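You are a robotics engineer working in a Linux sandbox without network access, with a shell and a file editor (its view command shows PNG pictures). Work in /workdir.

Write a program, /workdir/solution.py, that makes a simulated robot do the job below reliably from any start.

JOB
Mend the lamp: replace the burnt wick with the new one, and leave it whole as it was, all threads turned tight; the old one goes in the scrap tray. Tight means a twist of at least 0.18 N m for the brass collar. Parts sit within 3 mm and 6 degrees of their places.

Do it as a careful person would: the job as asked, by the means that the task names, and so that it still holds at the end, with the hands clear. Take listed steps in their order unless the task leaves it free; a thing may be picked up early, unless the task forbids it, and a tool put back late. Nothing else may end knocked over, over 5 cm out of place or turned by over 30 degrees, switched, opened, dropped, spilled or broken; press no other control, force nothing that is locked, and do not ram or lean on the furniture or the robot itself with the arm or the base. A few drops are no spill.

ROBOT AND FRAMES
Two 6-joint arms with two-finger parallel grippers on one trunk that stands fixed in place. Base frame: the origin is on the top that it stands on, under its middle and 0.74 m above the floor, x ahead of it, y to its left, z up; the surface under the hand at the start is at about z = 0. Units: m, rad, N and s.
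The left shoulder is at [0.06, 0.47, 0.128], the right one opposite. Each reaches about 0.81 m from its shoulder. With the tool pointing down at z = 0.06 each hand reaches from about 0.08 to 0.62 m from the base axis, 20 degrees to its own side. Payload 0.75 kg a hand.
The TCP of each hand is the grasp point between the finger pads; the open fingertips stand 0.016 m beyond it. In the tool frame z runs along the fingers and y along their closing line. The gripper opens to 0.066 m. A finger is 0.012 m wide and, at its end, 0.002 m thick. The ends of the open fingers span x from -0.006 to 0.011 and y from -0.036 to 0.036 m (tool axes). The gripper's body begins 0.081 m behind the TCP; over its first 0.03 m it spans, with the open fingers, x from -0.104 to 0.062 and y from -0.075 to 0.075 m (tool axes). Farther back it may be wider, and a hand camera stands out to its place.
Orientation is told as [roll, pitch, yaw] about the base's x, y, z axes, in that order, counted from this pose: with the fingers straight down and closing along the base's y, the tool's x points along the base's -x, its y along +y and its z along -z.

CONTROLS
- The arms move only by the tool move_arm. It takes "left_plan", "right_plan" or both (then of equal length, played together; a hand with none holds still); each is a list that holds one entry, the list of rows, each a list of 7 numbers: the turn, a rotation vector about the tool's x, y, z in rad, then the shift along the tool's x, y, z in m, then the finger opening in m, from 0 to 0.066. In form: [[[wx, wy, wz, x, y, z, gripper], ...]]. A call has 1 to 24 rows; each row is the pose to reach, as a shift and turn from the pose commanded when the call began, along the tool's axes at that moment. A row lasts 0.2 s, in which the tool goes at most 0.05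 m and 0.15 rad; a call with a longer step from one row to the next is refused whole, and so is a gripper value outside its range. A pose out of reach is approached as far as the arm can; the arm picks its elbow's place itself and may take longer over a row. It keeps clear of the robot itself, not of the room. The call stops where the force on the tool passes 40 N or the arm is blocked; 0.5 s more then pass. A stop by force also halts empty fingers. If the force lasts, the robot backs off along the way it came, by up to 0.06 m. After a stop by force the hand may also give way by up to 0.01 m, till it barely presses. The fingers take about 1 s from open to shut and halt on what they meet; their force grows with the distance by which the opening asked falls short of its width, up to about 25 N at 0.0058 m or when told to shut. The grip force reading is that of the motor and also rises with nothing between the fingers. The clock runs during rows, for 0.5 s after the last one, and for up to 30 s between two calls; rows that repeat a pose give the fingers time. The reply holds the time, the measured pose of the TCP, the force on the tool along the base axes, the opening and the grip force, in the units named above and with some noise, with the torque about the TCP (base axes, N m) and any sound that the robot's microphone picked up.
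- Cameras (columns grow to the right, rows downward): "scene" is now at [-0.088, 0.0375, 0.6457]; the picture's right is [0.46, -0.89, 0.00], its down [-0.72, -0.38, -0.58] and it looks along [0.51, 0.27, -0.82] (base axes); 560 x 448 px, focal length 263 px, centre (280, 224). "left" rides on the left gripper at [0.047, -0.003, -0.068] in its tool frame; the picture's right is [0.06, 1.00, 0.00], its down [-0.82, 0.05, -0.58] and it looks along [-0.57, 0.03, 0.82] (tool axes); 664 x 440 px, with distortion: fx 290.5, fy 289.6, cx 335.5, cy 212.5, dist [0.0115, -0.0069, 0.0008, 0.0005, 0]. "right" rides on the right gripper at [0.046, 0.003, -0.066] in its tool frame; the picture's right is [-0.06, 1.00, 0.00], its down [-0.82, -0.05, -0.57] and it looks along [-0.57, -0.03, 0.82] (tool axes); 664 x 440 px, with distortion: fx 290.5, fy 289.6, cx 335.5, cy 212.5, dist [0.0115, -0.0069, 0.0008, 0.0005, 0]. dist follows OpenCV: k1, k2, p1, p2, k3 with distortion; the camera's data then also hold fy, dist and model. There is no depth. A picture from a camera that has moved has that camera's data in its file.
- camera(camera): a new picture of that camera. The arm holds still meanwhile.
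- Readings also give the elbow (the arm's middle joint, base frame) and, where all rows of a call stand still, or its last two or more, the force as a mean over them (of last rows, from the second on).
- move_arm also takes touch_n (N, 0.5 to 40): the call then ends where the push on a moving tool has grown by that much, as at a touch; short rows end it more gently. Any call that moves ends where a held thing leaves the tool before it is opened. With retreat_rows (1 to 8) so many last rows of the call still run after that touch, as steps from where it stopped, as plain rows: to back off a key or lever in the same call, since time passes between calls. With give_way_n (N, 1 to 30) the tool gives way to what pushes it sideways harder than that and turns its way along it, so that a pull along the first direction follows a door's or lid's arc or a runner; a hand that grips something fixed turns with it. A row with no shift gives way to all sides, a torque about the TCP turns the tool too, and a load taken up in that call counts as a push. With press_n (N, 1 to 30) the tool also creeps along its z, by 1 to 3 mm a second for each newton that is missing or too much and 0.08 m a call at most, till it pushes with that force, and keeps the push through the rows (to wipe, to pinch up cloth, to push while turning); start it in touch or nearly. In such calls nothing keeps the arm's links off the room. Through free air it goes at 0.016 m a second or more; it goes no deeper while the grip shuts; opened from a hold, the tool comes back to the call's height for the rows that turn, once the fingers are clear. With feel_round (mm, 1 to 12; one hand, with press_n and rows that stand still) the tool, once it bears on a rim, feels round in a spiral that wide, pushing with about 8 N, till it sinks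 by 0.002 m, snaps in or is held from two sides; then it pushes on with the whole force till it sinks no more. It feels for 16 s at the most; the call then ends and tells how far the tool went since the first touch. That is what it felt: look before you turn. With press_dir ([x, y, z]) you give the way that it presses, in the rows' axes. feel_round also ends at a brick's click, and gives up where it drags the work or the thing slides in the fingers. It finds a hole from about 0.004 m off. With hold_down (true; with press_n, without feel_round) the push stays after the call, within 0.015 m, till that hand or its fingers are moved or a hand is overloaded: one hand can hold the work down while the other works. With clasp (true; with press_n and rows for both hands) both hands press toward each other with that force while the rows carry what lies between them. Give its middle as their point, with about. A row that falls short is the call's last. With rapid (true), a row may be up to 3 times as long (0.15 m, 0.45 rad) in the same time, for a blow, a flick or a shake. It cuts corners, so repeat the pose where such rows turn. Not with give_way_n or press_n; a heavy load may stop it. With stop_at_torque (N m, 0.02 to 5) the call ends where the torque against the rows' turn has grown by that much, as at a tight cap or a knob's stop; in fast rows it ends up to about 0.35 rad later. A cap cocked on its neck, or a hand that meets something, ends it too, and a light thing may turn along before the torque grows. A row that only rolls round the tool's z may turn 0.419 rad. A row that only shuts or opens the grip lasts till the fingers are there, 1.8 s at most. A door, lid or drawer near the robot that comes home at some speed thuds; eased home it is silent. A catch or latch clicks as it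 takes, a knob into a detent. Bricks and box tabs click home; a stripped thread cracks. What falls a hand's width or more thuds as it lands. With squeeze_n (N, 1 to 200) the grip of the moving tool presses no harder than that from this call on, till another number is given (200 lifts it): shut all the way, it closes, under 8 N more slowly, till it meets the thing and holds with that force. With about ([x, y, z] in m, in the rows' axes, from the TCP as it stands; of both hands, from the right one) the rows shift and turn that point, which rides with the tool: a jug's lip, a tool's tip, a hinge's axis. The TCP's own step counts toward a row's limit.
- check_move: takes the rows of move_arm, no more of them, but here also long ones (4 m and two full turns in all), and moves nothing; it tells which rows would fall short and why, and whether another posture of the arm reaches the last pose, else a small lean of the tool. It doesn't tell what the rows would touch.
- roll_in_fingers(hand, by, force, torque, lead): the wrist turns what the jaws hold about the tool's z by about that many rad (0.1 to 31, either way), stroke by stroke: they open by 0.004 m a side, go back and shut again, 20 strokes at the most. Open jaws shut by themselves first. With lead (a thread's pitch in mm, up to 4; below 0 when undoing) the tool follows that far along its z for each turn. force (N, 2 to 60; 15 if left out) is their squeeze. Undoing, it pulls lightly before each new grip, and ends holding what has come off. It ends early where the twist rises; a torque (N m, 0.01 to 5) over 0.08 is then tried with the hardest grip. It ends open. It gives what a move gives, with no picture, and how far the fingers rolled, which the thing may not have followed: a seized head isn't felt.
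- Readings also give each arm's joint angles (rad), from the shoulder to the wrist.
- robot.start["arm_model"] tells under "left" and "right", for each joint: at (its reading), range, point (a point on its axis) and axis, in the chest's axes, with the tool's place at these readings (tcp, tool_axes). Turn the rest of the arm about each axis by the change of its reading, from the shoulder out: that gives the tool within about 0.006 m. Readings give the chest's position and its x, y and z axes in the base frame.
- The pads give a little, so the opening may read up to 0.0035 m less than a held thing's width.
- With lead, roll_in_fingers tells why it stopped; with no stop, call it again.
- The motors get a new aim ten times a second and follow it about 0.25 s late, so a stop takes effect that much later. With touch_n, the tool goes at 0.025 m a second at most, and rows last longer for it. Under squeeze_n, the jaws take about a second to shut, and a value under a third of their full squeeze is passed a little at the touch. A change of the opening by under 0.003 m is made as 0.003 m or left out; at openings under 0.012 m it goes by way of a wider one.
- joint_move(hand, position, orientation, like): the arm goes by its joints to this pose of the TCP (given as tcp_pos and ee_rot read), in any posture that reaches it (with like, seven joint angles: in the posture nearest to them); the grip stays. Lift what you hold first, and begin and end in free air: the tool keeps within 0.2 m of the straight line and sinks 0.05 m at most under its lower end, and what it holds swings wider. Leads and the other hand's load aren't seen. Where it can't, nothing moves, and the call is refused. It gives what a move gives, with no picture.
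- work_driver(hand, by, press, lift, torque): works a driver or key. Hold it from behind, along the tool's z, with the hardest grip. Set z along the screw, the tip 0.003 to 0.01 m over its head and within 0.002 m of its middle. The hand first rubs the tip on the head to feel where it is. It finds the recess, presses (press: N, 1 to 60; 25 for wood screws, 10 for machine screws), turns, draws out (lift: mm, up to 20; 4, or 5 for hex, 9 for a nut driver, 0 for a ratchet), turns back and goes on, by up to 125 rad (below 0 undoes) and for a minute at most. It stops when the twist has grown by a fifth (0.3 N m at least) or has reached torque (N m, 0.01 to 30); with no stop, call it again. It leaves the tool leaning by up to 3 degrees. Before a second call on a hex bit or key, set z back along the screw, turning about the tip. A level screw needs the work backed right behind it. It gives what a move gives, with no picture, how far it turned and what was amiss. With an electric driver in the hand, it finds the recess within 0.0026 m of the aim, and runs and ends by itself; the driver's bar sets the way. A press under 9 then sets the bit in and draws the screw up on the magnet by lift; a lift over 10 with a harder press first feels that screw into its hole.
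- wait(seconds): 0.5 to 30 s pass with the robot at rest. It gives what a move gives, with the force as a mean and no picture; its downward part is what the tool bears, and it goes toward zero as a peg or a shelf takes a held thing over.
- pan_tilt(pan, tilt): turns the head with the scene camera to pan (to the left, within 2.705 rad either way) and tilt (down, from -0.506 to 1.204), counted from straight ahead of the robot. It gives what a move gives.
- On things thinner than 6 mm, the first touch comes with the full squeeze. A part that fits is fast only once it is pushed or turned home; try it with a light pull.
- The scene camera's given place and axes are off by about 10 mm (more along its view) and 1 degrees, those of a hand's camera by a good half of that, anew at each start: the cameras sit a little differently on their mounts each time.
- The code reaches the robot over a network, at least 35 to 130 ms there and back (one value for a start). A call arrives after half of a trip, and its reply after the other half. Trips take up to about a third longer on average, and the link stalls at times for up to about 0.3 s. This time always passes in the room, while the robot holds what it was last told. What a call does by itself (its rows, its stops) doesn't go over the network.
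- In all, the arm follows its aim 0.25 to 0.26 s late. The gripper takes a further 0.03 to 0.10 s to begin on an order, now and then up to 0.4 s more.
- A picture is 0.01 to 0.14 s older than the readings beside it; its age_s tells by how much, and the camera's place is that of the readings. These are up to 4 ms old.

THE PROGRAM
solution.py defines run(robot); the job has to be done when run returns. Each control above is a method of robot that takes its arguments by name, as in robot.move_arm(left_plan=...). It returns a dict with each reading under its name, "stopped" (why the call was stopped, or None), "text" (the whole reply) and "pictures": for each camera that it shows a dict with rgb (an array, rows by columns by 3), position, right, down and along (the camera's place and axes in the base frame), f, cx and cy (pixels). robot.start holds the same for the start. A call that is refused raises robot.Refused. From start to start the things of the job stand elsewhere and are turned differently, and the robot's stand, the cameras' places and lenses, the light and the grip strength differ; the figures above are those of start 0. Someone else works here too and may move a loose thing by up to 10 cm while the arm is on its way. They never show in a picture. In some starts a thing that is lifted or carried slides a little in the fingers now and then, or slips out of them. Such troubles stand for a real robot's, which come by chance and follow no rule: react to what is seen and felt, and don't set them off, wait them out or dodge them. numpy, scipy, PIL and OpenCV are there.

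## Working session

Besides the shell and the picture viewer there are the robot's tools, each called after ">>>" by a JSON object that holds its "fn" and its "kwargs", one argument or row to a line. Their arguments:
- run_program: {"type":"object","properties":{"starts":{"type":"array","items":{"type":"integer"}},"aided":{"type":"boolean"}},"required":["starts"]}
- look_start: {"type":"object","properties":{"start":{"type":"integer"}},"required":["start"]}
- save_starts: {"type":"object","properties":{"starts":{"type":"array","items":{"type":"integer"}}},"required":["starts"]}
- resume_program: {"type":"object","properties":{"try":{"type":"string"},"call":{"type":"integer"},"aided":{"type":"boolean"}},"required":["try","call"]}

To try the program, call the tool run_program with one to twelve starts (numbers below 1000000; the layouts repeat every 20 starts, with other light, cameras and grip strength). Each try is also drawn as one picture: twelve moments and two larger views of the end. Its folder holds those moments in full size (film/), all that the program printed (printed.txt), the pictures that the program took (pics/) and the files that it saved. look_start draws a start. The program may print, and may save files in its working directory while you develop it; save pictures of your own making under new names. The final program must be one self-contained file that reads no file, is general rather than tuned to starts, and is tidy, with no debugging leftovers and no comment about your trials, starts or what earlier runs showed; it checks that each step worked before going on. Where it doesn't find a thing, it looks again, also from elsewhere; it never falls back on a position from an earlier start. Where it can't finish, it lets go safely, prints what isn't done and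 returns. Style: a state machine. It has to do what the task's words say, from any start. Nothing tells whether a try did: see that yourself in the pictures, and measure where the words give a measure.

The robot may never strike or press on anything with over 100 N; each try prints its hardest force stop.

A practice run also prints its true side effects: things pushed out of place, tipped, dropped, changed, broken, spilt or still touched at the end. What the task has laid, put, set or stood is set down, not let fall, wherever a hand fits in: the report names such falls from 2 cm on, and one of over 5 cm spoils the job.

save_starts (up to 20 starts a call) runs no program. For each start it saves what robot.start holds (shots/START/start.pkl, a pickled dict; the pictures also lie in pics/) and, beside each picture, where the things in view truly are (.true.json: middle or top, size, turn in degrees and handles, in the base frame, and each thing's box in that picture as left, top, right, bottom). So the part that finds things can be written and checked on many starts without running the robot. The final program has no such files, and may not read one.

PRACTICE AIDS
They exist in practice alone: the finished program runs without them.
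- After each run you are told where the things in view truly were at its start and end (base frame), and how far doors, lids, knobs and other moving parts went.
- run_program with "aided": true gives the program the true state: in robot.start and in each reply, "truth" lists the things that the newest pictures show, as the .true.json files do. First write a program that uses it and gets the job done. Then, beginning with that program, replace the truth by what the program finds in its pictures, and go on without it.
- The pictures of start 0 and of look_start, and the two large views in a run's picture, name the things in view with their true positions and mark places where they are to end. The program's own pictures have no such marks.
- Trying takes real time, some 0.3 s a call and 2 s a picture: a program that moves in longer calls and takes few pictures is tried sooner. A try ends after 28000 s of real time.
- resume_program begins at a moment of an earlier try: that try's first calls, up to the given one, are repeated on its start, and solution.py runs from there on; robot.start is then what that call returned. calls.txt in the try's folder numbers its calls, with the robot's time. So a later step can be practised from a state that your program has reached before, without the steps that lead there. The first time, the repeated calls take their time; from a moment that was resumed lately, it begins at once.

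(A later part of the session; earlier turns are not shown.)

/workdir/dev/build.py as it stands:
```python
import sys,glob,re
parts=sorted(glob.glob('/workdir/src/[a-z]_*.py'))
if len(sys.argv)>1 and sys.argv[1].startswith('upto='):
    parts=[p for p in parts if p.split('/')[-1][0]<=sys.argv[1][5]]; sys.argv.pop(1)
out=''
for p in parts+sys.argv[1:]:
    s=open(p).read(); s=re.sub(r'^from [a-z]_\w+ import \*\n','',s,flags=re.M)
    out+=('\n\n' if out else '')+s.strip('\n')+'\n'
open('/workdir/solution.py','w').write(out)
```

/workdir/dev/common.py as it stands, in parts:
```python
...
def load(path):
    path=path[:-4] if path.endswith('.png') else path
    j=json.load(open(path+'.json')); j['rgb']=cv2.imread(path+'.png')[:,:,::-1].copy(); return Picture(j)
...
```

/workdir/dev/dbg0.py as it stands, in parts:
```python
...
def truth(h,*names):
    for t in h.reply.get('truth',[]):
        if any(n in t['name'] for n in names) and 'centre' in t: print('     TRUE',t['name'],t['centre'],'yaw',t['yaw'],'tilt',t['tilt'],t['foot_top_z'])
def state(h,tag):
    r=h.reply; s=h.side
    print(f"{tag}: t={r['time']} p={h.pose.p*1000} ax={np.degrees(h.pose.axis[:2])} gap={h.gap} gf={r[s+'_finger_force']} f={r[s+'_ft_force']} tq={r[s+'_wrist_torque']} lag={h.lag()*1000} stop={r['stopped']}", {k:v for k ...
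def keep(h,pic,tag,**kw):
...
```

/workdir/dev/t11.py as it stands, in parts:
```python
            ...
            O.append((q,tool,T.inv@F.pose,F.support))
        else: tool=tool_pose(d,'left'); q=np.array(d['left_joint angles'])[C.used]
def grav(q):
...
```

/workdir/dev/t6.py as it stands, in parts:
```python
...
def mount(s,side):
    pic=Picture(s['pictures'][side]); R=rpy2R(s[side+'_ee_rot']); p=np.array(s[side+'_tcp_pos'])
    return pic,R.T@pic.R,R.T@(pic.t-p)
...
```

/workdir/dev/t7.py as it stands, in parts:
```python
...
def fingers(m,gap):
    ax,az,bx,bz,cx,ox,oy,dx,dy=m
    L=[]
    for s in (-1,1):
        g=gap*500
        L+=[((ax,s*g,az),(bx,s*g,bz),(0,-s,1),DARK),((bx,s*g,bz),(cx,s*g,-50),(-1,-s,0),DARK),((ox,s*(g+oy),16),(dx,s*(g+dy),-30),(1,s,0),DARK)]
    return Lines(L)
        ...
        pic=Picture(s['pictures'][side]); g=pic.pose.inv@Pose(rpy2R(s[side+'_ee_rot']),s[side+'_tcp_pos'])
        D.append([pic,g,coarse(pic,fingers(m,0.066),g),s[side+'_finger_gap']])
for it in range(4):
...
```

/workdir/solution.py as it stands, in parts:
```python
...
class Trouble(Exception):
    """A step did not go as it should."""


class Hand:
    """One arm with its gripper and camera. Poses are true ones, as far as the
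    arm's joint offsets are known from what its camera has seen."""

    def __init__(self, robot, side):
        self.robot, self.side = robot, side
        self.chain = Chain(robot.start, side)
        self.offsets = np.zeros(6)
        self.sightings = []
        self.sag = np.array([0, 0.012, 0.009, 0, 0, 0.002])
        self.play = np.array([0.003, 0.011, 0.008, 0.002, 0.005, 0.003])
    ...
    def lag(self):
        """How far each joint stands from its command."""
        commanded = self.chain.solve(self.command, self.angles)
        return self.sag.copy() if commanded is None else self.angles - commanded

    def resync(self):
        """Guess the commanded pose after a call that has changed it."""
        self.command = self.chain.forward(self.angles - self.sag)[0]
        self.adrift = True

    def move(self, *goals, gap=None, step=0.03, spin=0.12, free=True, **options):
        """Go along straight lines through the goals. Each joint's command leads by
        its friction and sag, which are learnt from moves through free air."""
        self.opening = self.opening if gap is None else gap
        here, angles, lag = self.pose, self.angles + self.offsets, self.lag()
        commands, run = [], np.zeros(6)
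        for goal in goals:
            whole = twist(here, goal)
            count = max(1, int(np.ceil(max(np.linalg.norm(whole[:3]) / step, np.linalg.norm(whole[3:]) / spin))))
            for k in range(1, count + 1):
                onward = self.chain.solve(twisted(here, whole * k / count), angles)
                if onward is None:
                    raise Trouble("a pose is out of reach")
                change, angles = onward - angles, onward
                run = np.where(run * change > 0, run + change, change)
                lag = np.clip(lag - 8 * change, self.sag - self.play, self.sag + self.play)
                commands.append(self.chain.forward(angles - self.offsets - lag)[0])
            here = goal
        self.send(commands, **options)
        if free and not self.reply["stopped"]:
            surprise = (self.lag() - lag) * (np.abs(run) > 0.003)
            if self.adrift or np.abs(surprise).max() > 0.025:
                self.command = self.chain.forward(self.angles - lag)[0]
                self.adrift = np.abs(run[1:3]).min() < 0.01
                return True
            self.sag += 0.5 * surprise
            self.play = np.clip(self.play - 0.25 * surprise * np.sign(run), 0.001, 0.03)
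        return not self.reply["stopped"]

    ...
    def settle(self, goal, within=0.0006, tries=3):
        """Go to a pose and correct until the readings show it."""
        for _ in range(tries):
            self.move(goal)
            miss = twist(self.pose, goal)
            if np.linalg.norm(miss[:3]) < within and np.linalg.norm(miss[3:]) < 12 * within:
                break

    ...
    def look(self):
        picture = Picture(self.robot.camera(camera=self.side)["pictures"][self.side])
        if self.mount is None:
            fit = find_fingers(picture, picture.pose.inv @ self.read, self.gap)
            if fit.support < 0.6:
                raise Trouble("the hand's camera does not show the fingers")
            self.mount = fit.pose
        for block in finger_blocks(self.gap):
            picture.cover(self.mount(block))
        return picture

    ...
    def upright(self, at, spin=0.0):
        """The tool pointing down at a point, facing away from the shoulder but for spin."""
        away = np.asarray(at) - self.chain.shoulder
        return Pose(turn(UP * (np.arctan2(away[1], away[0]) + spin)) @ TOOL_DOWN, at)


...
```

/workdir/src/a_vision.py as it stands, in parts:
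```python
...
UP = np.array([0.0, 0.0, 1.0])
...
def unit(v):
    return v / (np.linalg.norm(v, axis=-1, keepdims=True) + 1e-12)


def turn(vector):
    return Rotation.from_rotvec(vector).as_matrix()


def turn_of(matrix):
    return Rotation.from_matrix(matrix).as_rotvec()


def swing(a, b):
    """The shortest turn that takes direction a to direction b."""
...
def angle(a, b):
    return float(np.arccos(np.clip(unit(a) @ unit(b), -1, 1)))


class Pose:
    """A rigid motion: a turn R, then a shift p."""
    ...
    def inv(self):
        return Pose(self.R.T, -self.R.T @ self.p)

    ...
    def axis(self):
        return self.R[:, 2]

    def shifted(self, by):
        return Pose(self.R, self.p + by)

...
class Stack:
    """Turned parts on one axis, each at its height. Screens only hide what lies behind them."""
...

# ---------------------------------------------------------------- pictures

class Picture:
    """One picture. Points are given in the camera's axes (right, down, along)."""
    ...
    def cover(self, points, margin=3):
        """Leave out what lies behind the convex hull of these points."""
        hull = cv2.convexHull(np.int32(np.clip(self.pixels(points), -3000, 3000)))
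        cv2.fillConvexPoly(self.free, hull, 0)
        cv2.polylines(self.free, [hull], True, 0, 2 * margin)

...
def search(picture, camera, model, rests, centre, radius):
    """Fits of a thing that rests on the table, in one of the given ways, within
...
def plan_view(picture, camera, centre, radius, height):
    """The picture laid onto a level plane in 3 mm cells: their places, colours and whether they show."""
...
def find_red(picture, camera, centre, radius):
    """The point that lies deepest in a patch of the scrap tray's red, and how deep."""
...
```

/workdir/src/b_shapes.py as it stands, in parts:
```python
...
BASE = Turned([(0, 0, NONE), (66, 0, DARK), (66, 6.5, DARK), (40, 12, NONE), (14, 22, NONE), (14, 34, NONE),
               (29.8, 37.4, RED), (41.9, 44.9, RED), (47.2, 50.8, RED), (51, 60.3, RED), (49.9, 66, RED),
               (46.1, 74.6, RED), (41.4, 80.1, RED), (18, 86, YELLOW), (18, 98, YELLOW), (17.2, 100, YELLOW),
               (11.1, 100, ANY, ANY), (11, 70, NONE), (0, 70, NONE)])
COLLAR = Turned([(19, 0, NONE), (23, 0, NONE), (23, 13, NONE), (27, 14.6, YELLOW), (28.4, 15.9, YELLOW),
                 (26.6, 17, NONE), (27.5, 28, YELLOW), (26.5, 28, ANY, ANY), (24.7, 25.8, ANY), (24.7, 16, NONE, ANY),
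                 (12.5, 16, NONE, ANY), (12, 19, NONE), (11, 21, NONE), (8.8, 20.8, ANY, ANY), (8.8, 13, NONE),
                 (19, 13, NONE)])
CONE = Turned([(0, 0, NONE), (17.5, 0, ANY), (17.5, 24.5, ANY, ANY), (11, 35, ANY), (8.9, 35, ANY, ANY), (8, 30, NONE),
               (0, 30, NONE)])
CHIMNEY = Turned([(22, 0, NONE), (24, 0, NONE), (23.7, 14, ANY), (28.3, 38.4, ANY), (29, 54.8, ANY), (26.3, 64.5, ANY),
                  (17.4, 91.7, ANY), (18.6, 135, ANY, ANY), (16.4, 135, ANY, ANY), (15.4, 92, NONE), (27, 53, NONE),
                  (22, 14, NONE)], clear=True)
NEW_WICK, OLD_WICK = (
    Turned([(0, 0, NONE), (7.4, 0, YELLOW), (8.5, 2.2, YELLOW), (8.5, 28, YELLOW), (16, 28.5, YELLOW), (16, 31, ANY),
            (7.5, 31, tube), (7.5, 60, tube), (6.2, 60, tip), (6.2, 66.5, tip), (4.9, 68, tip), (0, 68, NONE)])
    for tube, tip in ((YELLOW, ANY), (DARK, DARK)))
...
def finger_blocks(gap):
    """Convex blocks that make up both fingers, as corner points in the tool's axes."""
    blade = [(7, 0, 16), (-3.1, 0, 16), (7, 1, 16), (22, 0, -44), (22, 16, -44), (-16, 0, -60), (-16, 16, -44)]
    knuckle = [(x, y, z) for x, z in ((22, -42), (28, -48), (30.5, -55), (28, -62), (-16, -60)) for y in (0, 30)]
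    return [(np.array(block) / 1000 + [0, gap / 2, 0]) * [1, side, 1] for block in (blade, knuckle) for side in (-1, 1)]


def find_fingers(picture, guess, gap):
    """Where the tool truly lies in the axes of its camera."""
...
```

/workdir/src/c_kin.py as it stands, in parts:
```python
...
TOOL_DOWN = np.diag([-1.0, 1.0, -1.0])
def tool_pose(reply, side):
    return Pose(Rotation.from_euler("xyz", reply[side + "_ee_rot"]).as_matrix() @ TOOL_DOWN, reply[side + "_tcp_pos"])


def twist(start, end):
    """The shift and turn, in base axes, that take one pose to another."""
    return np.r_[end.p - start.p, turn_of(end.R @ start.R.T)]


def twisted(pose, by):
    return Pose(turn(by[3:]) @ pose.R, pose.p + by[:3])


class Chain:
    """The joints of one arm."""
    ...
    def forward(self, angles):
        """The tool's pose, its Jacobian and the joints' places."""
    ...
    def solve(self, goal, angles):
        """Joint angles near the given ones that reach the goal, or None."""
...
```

```bash
cd /workdir; cat > src/d_hand.py <<'EOF'
from c_kin import *


OPEN = 0.066


class Trouble(Exception):
    """A step did not go as it should."""


class Hand:
    """One arm with its gripper and camera. Poses are true ones, as far as the
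    arm's joint offsets are known from what its camera has seen."""

    def __init__(self, robot, side):
        self.robot, self.side = robot, side
        self.chain = Chain(robot.start, side)
        self.offsets = np.zeros(6)
        self.sightings, self.era = [], 0
        self.sag = np.array([0, 0.012, 0.009, 0, 0, 0.002])
        self.play = np.array([0.003, 0.011, 0.008, 0.002, 0.005, 0.003])
        self.take(robot.start)
        self.resync()
        self.opening = self.gap
        self.fingers = self.mount = None  # the tool in the camera's axes: as first seen, and as refitted
        self.part = self.load = None      # what the hand holds, and its pose in the camera's axes

    def take(self, reply):
        self.reply = reply
        self.read = tool_pose(reply, self.side)
        self.gap = reply[self.side + "_finger_gap"]
        self.force = np.array(reply[self.side + "_ft_force"])
        self.torque = np.array(reply[self.side + "_wrist_torque"])
        angles = np.array(reply[self.side + "_joint angles"])[self.chain.used]
        solved = self.chain.solve(self.read, angles)
        self.angles = angles if solved is None else solved

    @property
    def pose(self):
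        return self.chain.forward(self.angles + self.offsets)[0]

    @property
    def camera(self):
        return self.pose @ self.mount.inv

    @property
    def held(self):
        """The held part's pose in the tool's axes."""
        return self.mount.inv @ self.load

    @property
    def spin(self):
        return self.angles[5]

    def upright(self, at, spin=0.0):
        """The tool pointing down at a point, facing away from the shoulder but for spin."""
        away = np.asarray(at) - self.chain.shoulder
        return Pose(turn(UP * (np.arctan2(away[1], away[0]) + spin)) @ TOOL_DOWN, at)

    def reaches(self, goal):
        """Whether the arm gets there with its elbow still bent."""
        away = goal.p - self.chain.shoulder
        angles = self.chain.solve(goal, np.array([-np.arctan2(away[1], away[0]), 0.3, 1.3, 0, 1.5, 0]))
        return angles is not None and angles[2] > 0.3 and abs(angles[5]) < 2.9

    def lag(self):
        """How far each joint stands from its command."""
        commanded = self.chain.solve(self.command, self.angles)
        return self.sag.copy() if commanded is None else self.angles - commanded

    def resync(self):
        """Guess the commanded pose after a call that has changed it."""
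        self.command = self.chain.forward(self.angles - self.sag)[0]
        self.adrift = True

    def move(self, *goals, step=0.03, free=True):
        """Go along straight lines through the goals. Each joint's command leads by
        its friction and sag, which are learnt from moves through free air."""
        here, angles, lag = self.pose, self.angles + self.offsets, self.lag()
        commands, run = [], np.zeros(6)
        for goal in goals:
            whole = twist(here, goal)
            count = max(1, int(np.ceil(max(np.linalg.norm(whole[:3]) / step, np.linalg.norm(whole[3:]) / 0.12))))
            for k in range(1, count + 1):
                onward = self.chain.solve(twisted(here, whole * k / count), angles)
                if onward is None:
                    raise Trouble("a pose is out of reach")
                change, angles = onward - angles, onward
                run = np.where(run * change > 0, run + change, change)
                lag = np.clip(lag - 8 * change, self.sag - self.play, self.sag + self.play)
                commands.append(self.chain.forward(angles - self.offsets - lag)[0])
            here = goal
        self.follow(commands)
        if free:
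            surprise = (self.lag() - lag) * (np.abs(run) > 0.003)
            if self.adrift or np.abs(surprise).max() > 0.025:
                self.command = self.chain.forward(self.angles - lag)[0]
                self.adrift = np.abs(run[1:3]).min() < 0.01
            else:
                self.sag += 0.5 * surprise
                self.play = np.clip(self.play - 0.25 * surprise * np.sign(run), 0.001, 0.03)

    def follow(self, commands):
        poses, last = [], self.command
        for command in commands:
            whole = twist(last, command)
            count = max(1, int(np.ceil(max(np.linalg.norm(whole[:3]) / 0.048, np.linalg.norm(whole[3:]) / 0.145))))
            poses += [twisted(last, whole * k / count) for k in range(1, count + 1)]
            last = command
        for first in range(0, len(poses), 24):
            if not self.send(poses[first:first + 24]):
                raise Trouble(f"the {self.side} arm stopped: {self.reply['stopped']}")

    def send(self, commands, **options):
        """One call. Tells whether it ran to its end."""
        steps = [self.command.inv @ command for command in commands]
        rows = [np.r_[turn_of(step.R), step.p, self.opening].round(7).tolist() for step in steps]
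        self.take(self.robot.move_arm(**{self.side + "_plan": [rows]}, **options))
        self.command = commands[-1]
        if self.reply["stopped"]:
            self.resync()
        if self.part and not self.part.fills(self.gap):
            raise Trouble(f"the {self.part.name} slipped out of the fingers")
        return not self.reply["stopped"]

    def settle(self, goal, within=0.0006, step=0.02):
        """Go to a pose and correct until the readings show it."""
        for _ in range(3):
            self.move(goal, step=step)
            miss = twist(self.pose, goal)
            if np.linalg.norm(miss[:3]) < within and np.linalg.norm(miss[3:]) < 12 * within:
                break

    def roll(self, spin, step=0.4, **options):
        """Turn the last joint alone toward that reading, for one call."""
        by = np.clip(spin - self.spin, -24 * step, 24 * step)
        count = max(1, int(np.ceil(abs(by) / step - 1e-6)))
        return self.send([self.command @ Pose(turn(-UP * by * k / count)) for k in range(1, count + 1)], **options)

    def open(self, gap=OPEN):
        self.part, self.opening = None, gap
        self.send([self.command])

    def shut(self, part):
        self.opening = 0.0
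        self.era += 1
        self.send([self.command], squeeze_n=part.squeeze)
        if not part.fills(self.gap):
            raise Trouble(f"the fingers missed the {part.name}")

    def look(self):
        picture = Picture(self.robot.camera(camera=self.side)["pictures"][self.side])
        if self.mount is None:
            fit = find_fingers(picture, picture.pose.inv @ self.read, self.gap)
            if fit.support < 0.6:
                raise Trouble("the hand's camera does not show the fingers")
            self.fingers = self.mount = fit.pose
        for block in finger_blocks(self.gap):
            picture.cover(self.fingers(block))
        picture.slot = self.fingers, self.gap
        return picture

    def calibrate(self, name, seen, tilt_error):
        """Refit the joint offsets and the camera's mount to all the things that were
        seen upright on the table. Within one era a thing has not moved."""
        tool, J, _ = self.chain.forward(self.angles)
        thing = tool @ self.fingers.inv @ seen
        point = thing(UP * 0.06)
        turns = np.r_[J[3:].T, tool.R.T[:2], np.zeros((2, 3))]
        shifts = np.r_[J[:3].T, np.zeros((2, 3)), tool.R.T[:2]] + np.cross(turns, point - tool.p)
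        self.sightings.append(((name, self.era), self.angles[:5], np.c_[shifts, np.cross(turns, thing.axis)[:, :2]].T,
                               np.r_[UP * 0.06 - point, -thing.axis[:2]], tilt_error))
        names = sorted({sighting[0] for sighting in self.sightings})
        spreads = np.array([0.01, 0.02, 0.03, 0.06, 0.06, 0.03, 0.008, 0.008, 0.0005, 0.0005])
        rows = [np.c_[np.diag(1 / spreads), np.zeros((10, 2 * len(names) + 1))]]
        for name, angles, slopes, misses, tilt_error in self.sightings:
            places = np.zeros((5, 2 * len(names)))
            places[[0, 1], 2 * names.index(name) + np.arange(2)] = -1
            errors = np.r_[0.001, 0.001, 0.0015, tilt_error, tilt_error]
            errors *= 1 + 2 * np.linalg.norm(angles - self.angles[:5])
            rows.append(np.c_[slopes, places, misses] / errors[:, None])
        rows = np.vstack(rows)
        x = np.linalg.lstsq(rows[:, :-1], rows[:, -1], rcond=None)[0]
        self.offsets = x[:6]
        self.mount = self.fingers @ Pose(turn([*x[6:8], 0]), [*x[8:10], 0]).inv
EOF
cat > src/e_job.py <<'EOF'
from d_hand import *


# --------------------------------------------------------------------- job

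class Part:
    """A part of the lamp. Its foot is at seat when it is fitted, and begins to go in at
    entry. The TCP holds it at hold above its foot, where it is width wide."""

    def __init__(self, name, shape, seat, entry, hold, width, opening, squeeze):
        self.name, self.shape, self.seat, self.entry = name, shape, seat, entry
        self.hold, self.width, self.opening, self.squeeze = hold, width, opening, squeeze
        self.model = Stack((shape, 0))
        self.across = 0.0 if shape is COLLAR else 0.0025  # where along the tool's x its axis lies

    def fills(self, gap):
        return -0.007 < gap - self.width < 0.004


BURNT = Part("burnt wick", OLD_WICK, 0.072, 0.100, 0.052, 0.015, 0.040, 200)
FRESH = Part("new wick", NEW_WICK, 0.072, 0.100, 0.052, 0.015, 0.040, 200)
RING = Part("brass collar", COLLAR, 0.091, 0.127, 0.020, 0.056, OPEN, 200)
CAP = Part("flame cone", CONE, 0.107, 0.130, 0.032, 0.035, 0.050, 200)
GLASS = Part("glass chimney", CHIMNEY, 0.107, 0.122, 0.120, 0.037, OPEN, 18)
WHOLE = [FRESH, RING, CAP, GLASS]

THREAD = 0.006      # how far the collar rises until it is free
STROKE = 2.6        # the wrist turns between this and its opposite
TABLE = np.array([0.25, 0.05, 0.0])
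RESTS = {"left": np.array([0.24, 0.46, 0.28]), "right": np.array([0.28, -0.44, 0.28])}


def gripper_points(gap):
    """Points that fill the gripper, in the tool's axes."""
    body = np.mgrid[-0.104:0.07:13j, -0.075:0.075:11j, -0.11:-0.075:2j].reshape(3, -1).T
    blades = [a + np.linspace(0, 1, 4)[:, None] * (b - a) for block in finger_blocks(gap) for a, b in zip(block, block[3:])]
    return np.vstack([body, *blades])


def standing(pose, height):
    """An upright pose that shares with the given one its point at that height."""
    return Pose(p=pose(UP * height) - UP * height)


class Mender:
    def __init__(self, robot):
        self.robot = robot
        self.left, self.right = Hand(robot, "left"), Hand(robot, "right")
        self.lamp = self.tray = self.scene = None
        self.fitted = [BURNT, RING, CAP, GLASS]
        self.loose = {}
        self.rise = 0.0
        self.scrapped = self.tight = False

    # ---- what stands where

    def seat(self, part):
        return part.seat + self.rise * (part is RING)

    def obstacles(self, but=None):
        """Upright cylinders: place, radius and height."""
        things = [(np.zeros(3), 0.06, 0.05), (self.tray, 0.09, 0.025), (self.lamp, 0.066, 0.015), (self.lamp, 0.051, 0.1)]
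        things += [(self.lamp, part.shape.radius, self.seat(part) + part.shape.height) for part in self.fitted]
        for part, pose in self.loose.items():
            if part is not but:
                top = pose(part.shape.hull)[:, 2].max()
                things += [(pose(UP * z), part.shape.radius, top) for z in np.linspace(0, part.shape.height, 4)]
        return things

    def clearance(self, points, but=None):
        """How near the points come to the things, the head's mast or the leaflet's side of the table."""
        least = min((0.385 + 0.5 * points[:, 2] - points[:, 0]).min(), np.hypot(*points.T[:2]).min() - 0.03)
        for place, radius, top in self.obstacles(but):
            least = min(least, np.maximum(np.hypot(*(points - place).T[:2]) - radius, points[:, 2] - top).min())
        return least

    def travel(self, hand, goal):
        """Go up, across and down to a pose, over all that stands between."""
        here, points = hand.pose, gripper_points(hand.gap)
        if hand.part:
            points = np.r_[points, hand.held(hand.part.shape.hull)]
        whole = twist(here, goal)
        if np.linalg.norm(whole[:2]) > 0.015 or np.linalg.norm(whole[3:]) > 0.5:
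            middle = hand.upright((here.p + goal.p) / 2)
            way = [here, middle, goal] if abs(hand.spin) > 1.2 or np.linalg.norm(whole[3:]) > 1.5 else [here, goal]
            poses = [twisted(a, twist(a, b) * k) for a, b in zip(way, way[1:]) for k in np.linspace(0, 1, 15)]
            swept = np.vstack([pose(points) - UP * pose.p[2] for pose in poses])
            height = 0.02 - swept[:, 2].min()
            for place, radius, top in self.obstacles():
                near = np.hypot(*(swept - place).T[:2]) < radius + 0.025
                height = max(height, top + 0.015 - swept[near, 2].min(initial=1))
            way = [pose.shifted(UP * max(height - pose.p[2], 0)) for pose in way]
            if way[0].p[2] > here.p[2] + 0.003:
                hand.move(way[0], step=0.02)
            hand.move(*way[1:])
        if np.linalg.norm(twist(hand.pose, goal)) > 0.003:
            hand.move(goal, step=0.02)

    def stand_aside(self, hand):
        self.travel(hand, hand.upright(RESTS[hand.side]))

    def grasp_pose(self, hand, part, pose, spin):
        tool = hand.upright(pose(UP * part.hold), spin)
        return tool.shifted(-part.across * tool.R[:, 0])

    def best_spin(self, hand, part, pose):
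        """The wrist's turn that leaves most room round a part on the table, and that room."""
        choices = []
        for spin in np.linspace(-2.4, 2.4, 13):
            tool = self.grasp_pose(hand, part, pose, spin)
            room = self.clearance(tool(gripper_points(part.opening)), part)
            choices.append((min(room, 0.025) - 0.004 * abs(spin), spin, room))
        return max(choices)[1:]

    def within_reach(self, hand, place):
        """Whether a hand works well there, with its forearm clear of the head's mast."""
        arm, mast = (place - hand.chain.shoulder)[:2], -hand.chain.shoulder[:2]
        share = np.clip(mast @ arm / (arm @ arm), 0, 1)
        return 0.17 < np.linalg.norm(arm) < 0.56 and np.linalg.norm(mast - share * arm) > 0.12

    def free_spot(self, part, hands):
        """A bare place near the lamp with room for the part and for the hands round it."""
        places, colour, shown = plan_view(self.scene, self.scene.pose, TABLE + [0, 0.1, 0], 0.3, 0.0)
        tint = np.linalg.norm(colour[..., 1:] - np.median(colour[shown], 0)[1:], axis=2)
        taken = places[shown & (cv2.blur(tint, (3, 3)) > 14)]
        taken = taken[np.linalg.norm(taken - self.lamp, axis=1) > 0.12]
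        best = (-np.inf, None)
        for x in np.arange(0.12, 0.33, 0.02):
            for y in np.arange(-0.14, 0.26, 0.02):
                spot = Pose(p=[x, self.lamp[1] + y, 0])
                if not all(self.within_reach(hand, spot.p) for hand in hands):
                    continue
                room = [self.clearance(self.grasp_pose(hand, part, spot, 0)(gripper_points(part.opening)), part) for hand in hands]
                room.append(self.clearance(spot(part.shape.hull), part) - 0.015)
                room.append(np.linalg.norm(taken - spot.p, axis=1).min(initial=1) - part.shape.radius)
                if part is GLASS and FRESH in self.loose:
                    room.append(np.linalg.norm(self.loose[FRESH].p - spot.p) - 0.17)
                merit = min(*room, 0.03) - 0.05 * np.linalg.norm(spot.p - self.lamp) + 0.02 * y * (len(hands) == 1)
                best = max(best, (merit, spot), key=lambda choice: choice[0])
        return best[1]

    # ---- looking

    def spot(self, hand, picture, model, guess, least):
        """Find an upright thing on the table: where it was, else round about."""
        doubt = 1 if hand.sightings else 2.5
        fit = locate(picture, model, hand.camera.inv @ guess, 0.005 * doubt, 0.025 * doubt, 0.012 * doubt)
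        if fit.merit < least + 0.1:
            others = search(picture, hand.camera, model, [Pose()], guess.p, 0.13)[:2]
            fit = max([fit] + [locate(picture, model, other.pose, 0.005 * doubt, 0.025 * doubt) for other in others],
                      key=lambda fit: fit.merit)
        found = hand.camera @ fit.pose
        if fit.merit < least or abs(found.p[2]) > 0.012 * doubt or angle(found.axis, UP) > 0.08 * doubt:
            return None
        if np.linalg.norm(found.p - guess.p) > 0.008:
            hand.era += 1
        return fit.pose

    def see_lamp(self, picture):
        hand = self.left
        screens = [(part.shape, self.seat(part)) for part in self.fitted]
        seen = self.spot(hand, picture, Stack((BASE, 0), screens=screens), Pose(p=self.lamp), 0.45)
        if seen is None:
            raise Trouble("the lamp is not in sight")
        hand.calibrate("lamp", seen, 0.006)
        self.lamp = standing(hand.camera @ seen, 0.08).p

    def see_fitted(self, picture, part):
        """Look at a part in the lamp. Gives its pose, or None."""
        screens = [(BASE, -self.seat(part))]
        screens += [(other.shape, self.seat(other) - self.seat(part)) for other in self.fitted if other is not part]
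        guess = self.left.camera.inv @ Pose(p=self.lamp + UP * self.seat(part))
        fit = locate(picture, Stack((part.shape, 0), screens=screens), guess, 0.003, 0.03)
        return self.left.camera @ fit.pose if fit.merit > 0.42 else None

    def see_loose(self, hand, picture, part):
        seen = self.spot(hand, picture, part.model, self.loose[part], 0.45)
        if seen is None:
            raise Trouble(f"the {part.name} is not where it was")
        hand.calibrate(part.name, seen, 0.015)
        self.loose[part] = standing(hand.camera @ seen, part.hold)
        return self.loose[part]

    def see_load(self, hand):
        """Measure how the part sits in the fingers. Gives the picture with the part left out."""
        picture, part = hand.look(), hand.part
        fit = locate(picture, part.model, hand.load, 0.002, 0.03)
        if fit.merit > 0.4:
            hand.load = fit.pose
        picture.cover(hand.load(part.shape.hull))
        picture.slot = None
        return picture

    # ---- handling

    def reach_for(self, hand, part, spin):
        """Bring the open fingers round a part, looking again at each step."""
        def sight():
            picture = hand.look()
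            if part in self.loose:
                return self.see_loose(hand, picture, part)
            self.see_lamp(picture)
            pose = self.see_fitted(picture, part)
            if pose is None:
                raise Trouble(f"the {part.name} is not seen in the lamp")
            if part is RING:
                self.rise = np.clip(pose.p[2] - self.lamp[2] - part.seat, 0, THREAD)
            return standing(pose, part.hold)

        pose = self.loose[part] if part in self.loose else Pose(p=self.lamp + UP * self.seat(part))
        over = part.shape.height - part.hold + 0.03 + 0.02 * (part is RING and part in self.fitted)
        hand.opening = OPEN
        for lift in (over + 0.02 * (part is not GLASS), over, over, over):
            if part in self.loose:
                spin = self.best_spin(hand, part, pose)[0]
            self.travel(hand, self.grasp_pose(hand, part, pose, spin).shifted(UP * lift))
            pose = sight()
            if np.linalg.norm(twist(hand.pose, self.grasp_pose(hand, part, pose, spin))[:2]) < 0.003:
                break
        else:
            raise Trouble(f"the hand does not come to rest over the {part.name}")
        hand.opening = part.opening
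        hand.settle(self.grasp_pose(hand, part, pose, spin).shifted(UP * (over - 0.008)), 0.0015)
        for _ in range(3):
            hand.settle(self.grasp_pose(hand, part, pose, spin), 0.0008, 0.01)
            pose = sight()
            miss = np.linalg.norm(twist(hand.pose, self.grasp_pose(hand, part, pose, spin))[:3])
            if miss < 0.0015:
                break
            if miss > 0.008:
                raise Trouble(f"the {part.name} has moved")
        return pose

    def grasp(self, hand, part, pose):
        hand.shut(part)
        middle = hand.pose.inv(pose(UP * part.hold)) * [1, 0, 1]
        hand.part, hand.load = part, hand.mount @ Pose(np.diag([1.0, -1, -1]), middle + UP * part.hold)

    def placing(self, hand, foot, spin=0.0):
        """The tool's pose that stands the held part upright with its foot there."""
        R = hand.upright(foot, spin).R
        R = swing(R @ hand.held.axis, UP) @ R
        return Pose(R, foot - R @ hand.held.p)

    def lower(self, hand, goal, beyond):
        """Go down toward the goal and that far beyond, in short steps, until the load
        bears. Gives how far above the goal that was, or None."""
        easy = None
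        for height in np.arange(min(hand.pose.p[2] - goal.p[2] - 0.002, 0.04), -beyond - 0.0029, -0.003):
            hand.move(goal.shifted(UP * height), step=0.005, free=False)
            above = hand.pose.p[2] - goal.p[2]
            easy = min(hand.force[2], 4.0) if easy is None else easy
            if above - height > 0.0015 and hand.force[2] > easy + 5 or above - height > 0.004:
                return above
            easy = max(easy, min(hand.force[2], 4.0))
        return None

    def let_go(self, hand):
        """Ease off, open the fingers and rise clear of the part."""
        part = hand.part
        hand.move(hand.pose, free=False)
        hand.open(part.opening)
        hand.move(hand.pose.shifted(UP * (part.shape.height - part.hold + 0.035)), step=0.01)
        hand.opening = OPEN

    def stand(self, hand, foot):
        """Stand the held part on the table or in the tray."""
        spin = self.best_spin(hand, hand.part, Pose(p=foot))[0]
        self.travel(hand, self.placing(hand, foot + UP * 0.03, spin))
        self.see_load(hand)
        hand.move(self.placing(hand, foot + UP * 0.008, spin), step=0.01)
        if self.lower(hand, self.placing(hand, foot, spin), 0.025) is None:
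            raise Trouble(f"nothing bears the {hand.part.name}")
        pose = standing(hand.pose @ hand.held, hand.part.hold)
        self.let_go(hand)
        return pose

    # ---- states

    def survey(self):
        if self.right.pose.p[1] > -0.3:
            self.right.move(self.right.upright([*RESTS["right"][:2], self.right.pose.p[2]]))
        self.scene = picture = Picture(self.robot.camera(camera="scene")["pictures"]["scene"])
        fit = search(picture, picture.pose, Stack((BASE, 0), (COLLAR, RING.seat)), [Pose()], TABLE, 0.33)[0]
        self.lamp = (picture.pose @ fit.pose).p * [1, 1, 0]
        self.tray, depth = find_red(picture, picture.pose, TABLE + [0, 0.2, 0], 0.4)
        fit = search(picture, picture.pose, FRESH.model, [Pose()], TABLE, 0.33)[0]
        self.loose[FRESH] = Pose(p=(picture.pose @ fit.pose).p * [1, 1, 0])
        return self.decide

    def wanted(self):
        return WHOLE[len(self.fitted)] if self.scrapped and self.fitted != WHOLE else None

    def decide(self):
        if self.right.part:
            return self.pass_on
        if self.left.part:
            return self.scrap if self.left.part is BURNT else self.fit if self.left.part is self.wanted() else self.park
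        if BURNT in self.fitted:
            return self.unscrew if self.fitted[-1] is RING else self.lift_off
        if RING in self.fitted and not self.tight:
            return self.tighten
        return self.inspect if self.fitted == WHOLE else self.pick_up

    def lift_off(self):
        hand, part = self.left, self.fitted[-1]
        self.grasp(hand, part, self.reach_for(hand, part, 0.0))
        self.draw_out(part)
        return self.decide

    def draw_out(self, part):
        hand = self.left
        self.fitted.remove(part)
        top = max([BASE.height] + [self.seat(other) + other.shape.height for other in self.fitted])
        hand.move(hand.pose.shifted(UP * (self.lamp[2] + top + 0.015 - (hand.pose @ hand.held).p[2])), step=0.008)

    def see_collar(self):
        picture = self.left.look()
        self.see_lamp(picture)
        pose = self.see_fitted(picture, RING)
        if pose is None:
            raise Trouble("the collar is not seen on the lamp")
        self.rise = pose.p[2] - self.lamp[2] - RING.seat
        return pose

    def wind_up(self, spin):
        """Roll the open fingers round the collar to the start of a stroke and centre them."""
        hand = self.left
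        hand.roll(spin)
        for _ in range(3):
            pose = standing(self.see_collar(), RING.hold)
            goal = self.grasp_pose(hand, RING, pose, spin)
            miss = twist(hand.pose, goal)
            if np.linalg.norm(miss[:2]) < 0.0012 and abs(miss[2]) < 0.002:
                break
            hand.settle(goal, 0.0008)
        return pose

    def unscrew(self):
        hand = self.left
        self.reach_for(hand, RING, 0.0)
        for _ in range(7):
            pose = self.wind_up(-STROKE)
            hand.shut(RING)
            hand.roll(hand.spin + 0.3, 0.05)
            hand.roll(STROKE, 0.25)
            pose = self.see_collar()
            if self.rise > THREAD - 0.0008:
                start = hand.pose
                hand.move(start.shifted(UP * 0.004), step=0.002, free=False)
                pose = self.see_collar()
                if self.rise > THREAD + 0.0018:
                    hand.part, hand.load = RING, hand.camera.inv @ pose
                    self.draw_out(RING)
                    hand.roll(0.0, 0.25)
                    return self.decide
                hand.move(start, free=False)
            hand.open()
        raise Trouble("the collar does not come off")

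    def park(self):
        part = self.left.part
        self.loose[part] = self.stand(self.left, self.free_spot(part, [self.left]).p)
        return self.decide

    def scrap(self):
        hand = self.left
        for _ in range(3):
            self.travel(hand, self.placing(hand, self.tray + UP * 0.1 + 0.03 * unit((hand.chain.shoulder - self.tray) * [1, 1, 0])))
            tray, depth = find_red(self.see_load(hand), hand.camera, self.tray, 0.2)
            if depth < 0.02:
                raise Trouble("the scrap tray is not where it was")
            self.tray = tray
            if depth > 0.038:
                break
        self.stand(hand, self.tray + UP * 0.004)
        self.scrapped = True
        return self.decide

    def pick_up(self):
        part = self.wanted()
        hand = self.left if self.within_reach(self.left, self.loose[part].p) else self.right
        if hand is self.right:
            self.stand_aside(self.left)
        self.grasp(hand, part, self.reach_for(hand, part, 0.0))
        del self.loose[part]
        hand.move(hand.pose.shifted(UP * 0.025), step=0.008)
        return self.decide

    def pass_on(self):
        part = self.right.part
        self.loose[part] = self.stand(self.right, self.free_spot(part, [self.left, self.right]).p)
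        self.stand_aside(self.right)
        return self.decide

    def fit(self):
        hand, part = self.left, self.left.part
        top = max([BASE.height] + [self.seat(other) + other.shape.height for other in self.fitted])
        self.travel(hand, self.placing(hand, self.lamp + UP * (top + 0.016)))
        for height in (top + 0.008, part.entry + 0.003):
            for _ in range(4):
                self.see_lamp(self.see_load(hand))
                goal = self.placing(hand, self.lamp + UP * height)
                if np.linalg.norm(((hand.pose @ hand.held).p - self.lamp)[:2]) < 0.0008:
                    break
                hand.settle(self.placing(hand, self.lamp + UP * max(height, (hand.pose @ hand.held).p[2] - self.lamp[2] - 0.004)))
            hand.move(goal, step=0.008)
        seat = part.seat + THREAD * (part is RING)
        above = self.lower(hand, self.placing(hand, self.lamp + UP * seat), 0.006)
        if above is None or above > 0.003:
            raise Trouble(f"the {part.name} does not go in")
        self.fitted.append(part)
        if part is RING:
            self.rise, hand.part = THREAD, None
            hand.roll(STROKE, 0.25)
            hand.roll(-STROKE, 0.25)
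            hand.open()
        else:
            self.let_go(hand)
        return self.decide
EOF
cat > dev/dbg.py <<'EOF'
import pickle,sys,traceback
np.set_printoptions(suppress=True,linewidth=200,precision=1,floatmode='fixed')
SHORT={'oil lamp base':'BASE','brass collar':'COL','flame cone':'CONE','glass chimney':'CHIM','new wick':'NEW','burnt wick':'OLD','scrap tray':'TRAY'}
class Spy:
    def __init__(s,r,n=0): s._r=r; s.start=r.start; s.Refused=r.Refused; s.n=n; s.views=0; s.truth={}; s.job=None; s.last=None
    def __getattr__(s,name):
        if name.startswith('__'): raise AttributeError(name)
        def call(**kw):
            s.n+=1; r=getattr(s._r,name)(**kw)
            t=[l for l in r['text'].split('\n') if l.strip() and not l.startswith(('left_','right_','chest','head','left joints','right joints','time','taken'))]
            if t and name!='camera': print('   TEXT',s.n,t)
            ch=[]
            for x in r.get('truth',[]) or []:
                if x['name'] in SHORT and 'centre' in x:
                    v=(tuple(int(round(c*1000)) for c in x['centre'][:2]),int(round(x['foot_top_z'][0]*1000)),int(x['yaw']),int(x['tilt']))
                    if s.truth.get(x['name'])!=v: ch.append('%s%s z%d y%d t%d'%(SHORT[x['name']],*v))
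                    s.truth[x['name']]=v
            s.changes=' | '.join(ch)
            if name=='camera' and ch: print('      TRUE',s.changes)
            return r
        return call
_send=Hand.send
def send(h,commands,**o):
    try: return _send(h,commands,**o)
    finally:
        who=[f.name for f in traceback.extract_stack()[:-1] if f.name not in('run','<module>','follow','move','send','_run_code','_run_module_as_main','run_path','_run_module_code','wrapped')][-2:]
        print(f"  {h.robot.n} {h.side[0]} {'.'.join(who)} n={len(commands)} p={h.pose.p*1000} ax={np.degrees(h.pose.axis[:2])} s={h.spin:.2f} gap={h.gap*1000:.1f} f={h.force} tz={h.torque[2]:.2f} {h.reply['stopped'] or ''} {o or ''}",('| '+h.robot.changes) if h.robot.changes else '')
Hand.send=send
_look=Hand.look
def look(h):
    pic=_look(h); r=h.robot; r.last=h
    pic.rec=dict(rgb=pic.rgb,free=np.packbits(pic.free),f=pic.f,centre=pic.centre,dist=pic.dist,cam=(h.camera.R,h.camera.p),mount=(h.mount.R,h.mount.p),gap=h.gap,fits=[],tag=str(r.n),n=r.n)
    return pic
Hand.look=look
NAMES={id(v):k for k,v in globals().items() if isinstance(v,Turned)}
_locate=locate
def locate(picture,model,guess,shift,tilt,slide=None):
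    F=_locate(picture,model,guess,shift,tilt,slide)
    if hasattr(picture,'rec'):
        cam=Pose(*picture.rec['cam']); w=cam@F.pose; d=(w.p-(cam@guess).p)
        print(f"      [{picture.rec['n']}] {NAMES[id(model.layers[0][0])]} m={F.merit:.2f} s={F.support:.2f} n={F.count} at={w.p*1000} d={d*1000} tilt={np.degrees(w.axis[:2])}")
        picture.rec['fits'].append(([(NAMES[id(a)],z) for a,z in model.layers],[(NAMES[id(a)],z) for a,z in model.screens],(F.pose.R,F.pose.p),(guess.R,guess.p),F.merit))
        pickle.dump(picture.rec,open(f"v{picture.rec['n']:03d}.pkl",'wb'))
    return F
class P(pickle.Pickler):
    def persistent_id(s,o):
        if isinstance(o,Spy): return 'robot'
        if isinstance(o,Part): return [k for k,v in globals().items() if v is o][0]
    def reducer_override(s,o):
        if isinstance(o,(Pose,Hand,Chain,Picture,Mender)): return dict,(dict(CLS=type(o).__name__,**{k:v for k,v in o.__dict__.items()}),)
        return NotImplemented
def revive(o):
    if isinstance(o,dict) and 'CLS' in o:
        x=object.__new__(globals()[o['CLS']]); x.__dict__.update({k:revive(v) for k,v in o.items() if k!='CLS'}); return x
    if isinstance(o,dict): return {k:revive(v) for k,v in o.items()}
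    if isinstance(o,list): return [revive(v) for v in o]
    return o
def save(job): P(open(f'job{job.robot.n:03d}.pkl','wb')).dump(job)
def restore(robot,path):
    class U(pickle.Unpickler):
        def persistent_load(s,k): return robot if k=='robot' else globals()[k]
    return revive(U(open(path,'rb')).load())
def begin(robot):
    if RESUME:
        spy=Spy(robot,int(RESUME[-7:-4])); return restore(spy,'/workdir/runs/'+RESUME)
    return Mender(Spy(robot))
EOF
cat > dev/e7.py <<'EOF'
RESUME=None
def run(robot):
    job=begin(robot); state=job.decide if RESUME else job.survey
    job.tighten=job.inspect=None
    while state:
        if state.__name__!='decide':
            print('STATE',state.__name__,'call',job.robot.n,'offs',np.degrees(job.left.offsets),'sag',job.left.sag*1000,'play',job.left.play*1000); save(job)
        state=state()
    save(job); print('END',job.robot.n)
EOF
python3 dev/build.py dev/dbg.py dev/e7.py; cd dev; python3 - <<'EOF'
from common import *
from e_job import *
class R: start=pickle.load(open('../shots/0/start.pkl','rb'))
h=Hand(R,'left'); print(h.angles,[h.reaches(h.upright([0.295,y,z])) for y in (0.05,0.15) for z in (0.05,0.25,0.29)])
EOF
```

```text
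[ 0.624 -0.187  1.289  0.001  2.053  0.624] [np.True_, np.True_, np.True_, np.True_, np.True_, np.True_]
```

>>> {"fn": "run_program", "kwargs": {
  "starts": [0],
  "aided": true
}}

```text
start 0: the program ran to its end; ended at 264 s after 231 calls; force stops 0; side effects: none; picture: runs/010_start0/film.png
truly, at the start (base frame, m): new wick middle [0.294, 0.007, 0.034], turned -172.0 degrees; flame cone middle [0.295, 0.15, 0.124], turned -90.0 degrees; glass chimney middle [0.295, 0.15, 0.174], turned -90.0 degrees; brass collar middle [0.295, 0.15, 0.105], turned -90.0 degrees; burnt wick middle [0.295, 0.15, 0.106], turned -90.0 degrees; lamp scrap top [0.255, 0.46, 0.004], turned -90.0 degrees; oil lamp base middle [0.295, 0.15, 0.05], turned -90.0 degrees; scrap tray middle [0.255, 0.46, 0.011], turned -90.0 degrees; leaflet middle [0.513, 0.164, 0.133], turned -97.0 degrees; wick holder middle [0.235, -0.15, 0.017], turned -90.0 degrees
truly, at the end (base frame, m): new wick middle [0.293, 0.149, 0.106], turned -23.0 degrees; flame cone middle [0.141, 0.289, 0.018], turned -104.0 degrees; glass chimney middle [0.301, 0.287, 0.068], turned -74.0 degrees; brass collar middle [0.292, 0.149, 0.109], turned 85.0 degrees; burnt wick middle [0.25, 0.493, 0.038], turned -30.0 degrees; lamp scrap top [0.255, 0.46, 0.004], turned -90.0 degrees; oil lamp base middle [0.292, 0.149, 0.05], turned 54.0 degrees; leaflet middle [0.513, 0.164, 0.133], turned -97.0 degrees; wick holder middle [0.235, -0.15, 0.017], turned -90.0 degrees; scrap tray middle [0.255, 0.46, 0.011], turned -90.0 degrees
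48.4 142.6] d=[ 0.0 -0.0 -0.0] tilt=[ 0.1 -0.0]
      [214] BASE m=0.84 s=0.84 n=164 at=[287.5 148.8   0.5] d=[-0.1 -0.1  0.2] tilt=[ 0.1 -0.1]
  215 l fit n=2 p=[285.9 148.9 148.6] ax=[-0.3  0.1] s=0.00 gap=52.5 f=[ 0.2 -0.3  2.3] tz=0.02   | COL(292, 153) z130 y-131 t0
  216 l fit.lower n=1 p=[287.9 147.8 146.9] ax=[0.1 0.1] s=-0.00 gap=52.5 f=[-1.7  1.9  0.4] tz=0.05   | COL(294, 152) z128 y-131 t0
  217 l fit.lower n=1 p=[286.9 147.1 143.7] ax=[-0.3 -0.1] s=-0.00 gap=52.5 f=[-0.3 -0.4  2.8] tz=-0.01   | COL(293, 151) z124 y-131 t0
  218 l fit.lower n=1 p=[287.4 148.4 140.3] ax=[-0.0  0.1] s=0.01 gap=52.5 f=[-0.6 -1.1  2.4] tz=0.02   | COL(293, 152) z121 y-131 t0
  219 l fit.lower n=1 p=[287.3 148.3 136.7] ax=[-0.3  0.4] s=-0.00 gap=52.5 f=[-0.7 -0.1  1.7] tz=0.06   | COL(293, 152) z117 y-131 t0
  220 l fit.lower n=1 p=[287.8 148.9 133.8] ax=[-0.0  0.4] s=0.01 gap=52.5 f=[ 2.9 -4.8  1.4] tz=0.03   | COL(294, 153) z115 y-131 t0
  221 l fit.lower n=1 p=[286.5 148.1 131.4] ax=[-0.3 -0.1] s=-0.00 gap=52.5 f=[ 0.6 -1.3  1.5] tz=0.03   | COL(292, 152) z112 y-131 t0
  222 l fit.lower n=1 p=[287.8 148.5 128.4] ax=[-0.0  0.1] s=0.00 gap=52.5 f=[ 1.2 -0.7  2.9] tz=0.02   | COL(293, 152) z109 y-131 t0
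  223 l fit.lower n=1 p=[287.7 148.5 125.1] ax=[-0.0  0.1] s=0.00 gap=52.5 f=[ 0.0 -0.6  2.5] tz=0.01   | COL(293, 152) z106 y-131 t0
  224 l fit.lower n=1 p=[287.4 148.6 122.4] ax=[0.0 0.0] s=0.00 gap=52.5 f=[ 0.6 -0.7  2.1] tz=0.01   | COL(293, 153) z103 y-131 t0
  225 l fit.lower n=1 p=[286.4 148.0 119.2] ax=[-0.3 -0.0] s=0.00 gap=52.5 f=[ 1.2 -1.1  2.0] tz=-0.02   | COL(292, 152) z100 y-131 t0
  226 l fit.lower n=1 p=[287.1 148.7 116.0] ax=[-0.1 -0.0] s=-0.00 gap=52.4 f=[-0.4 -0.6  4.5] tz=-0.01   | NEW(293, 152) z72 y-165 t0 | COL(293, 152) z97 y-129 t0 | BASE(293, 152) z0 y-87 t0
  227 l fit.lower n=1 p=[287.2 148.6 115.9] ax=[0.1 0.1] s=0.01 gap=52.4 f=[-4.6  6.2  4.5] tz=-0.02   | COL(293, 152) z97 y-128 t0
  228 l fit.lower n=2 p=[287.7 148.2 114.1] ax=[-0.0 -0.2] s=0.01 gap=51.9 f=[ 0.4  0.9 12.3] tz=0.00   
  229 l fit.roll n=11 p=[286.3 146.0 113.5] ax=[ 0.0 -0.4] s=2.54 gap=51.7 f=[0.2 0.0 9.2] tz=-0.49   | NEW(293, 149) z72 y-23 t0 | COL(293, 149) z97 y16 t0 | BASE(293, 149) z0 y54 t0
  230 l fit.roll n=21 p=[285.4 145.7 110.7] ax=[-0.3 -0.3] s=-2.54 gap=51.3 f=[-2.5  2.2  4.6] tz=0.01   | COL(292, 149) z95 y85 t0 | BASE(292, 149) z0 y54 t0
  231 l fit.open n=1 p=[285.4 145.7 110.7] ax=[-0.3 -0.3] s=-2.54 gap=66.0 f=[ 0.3 -0.9  1.2] tz=-0.03   
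END 231
```

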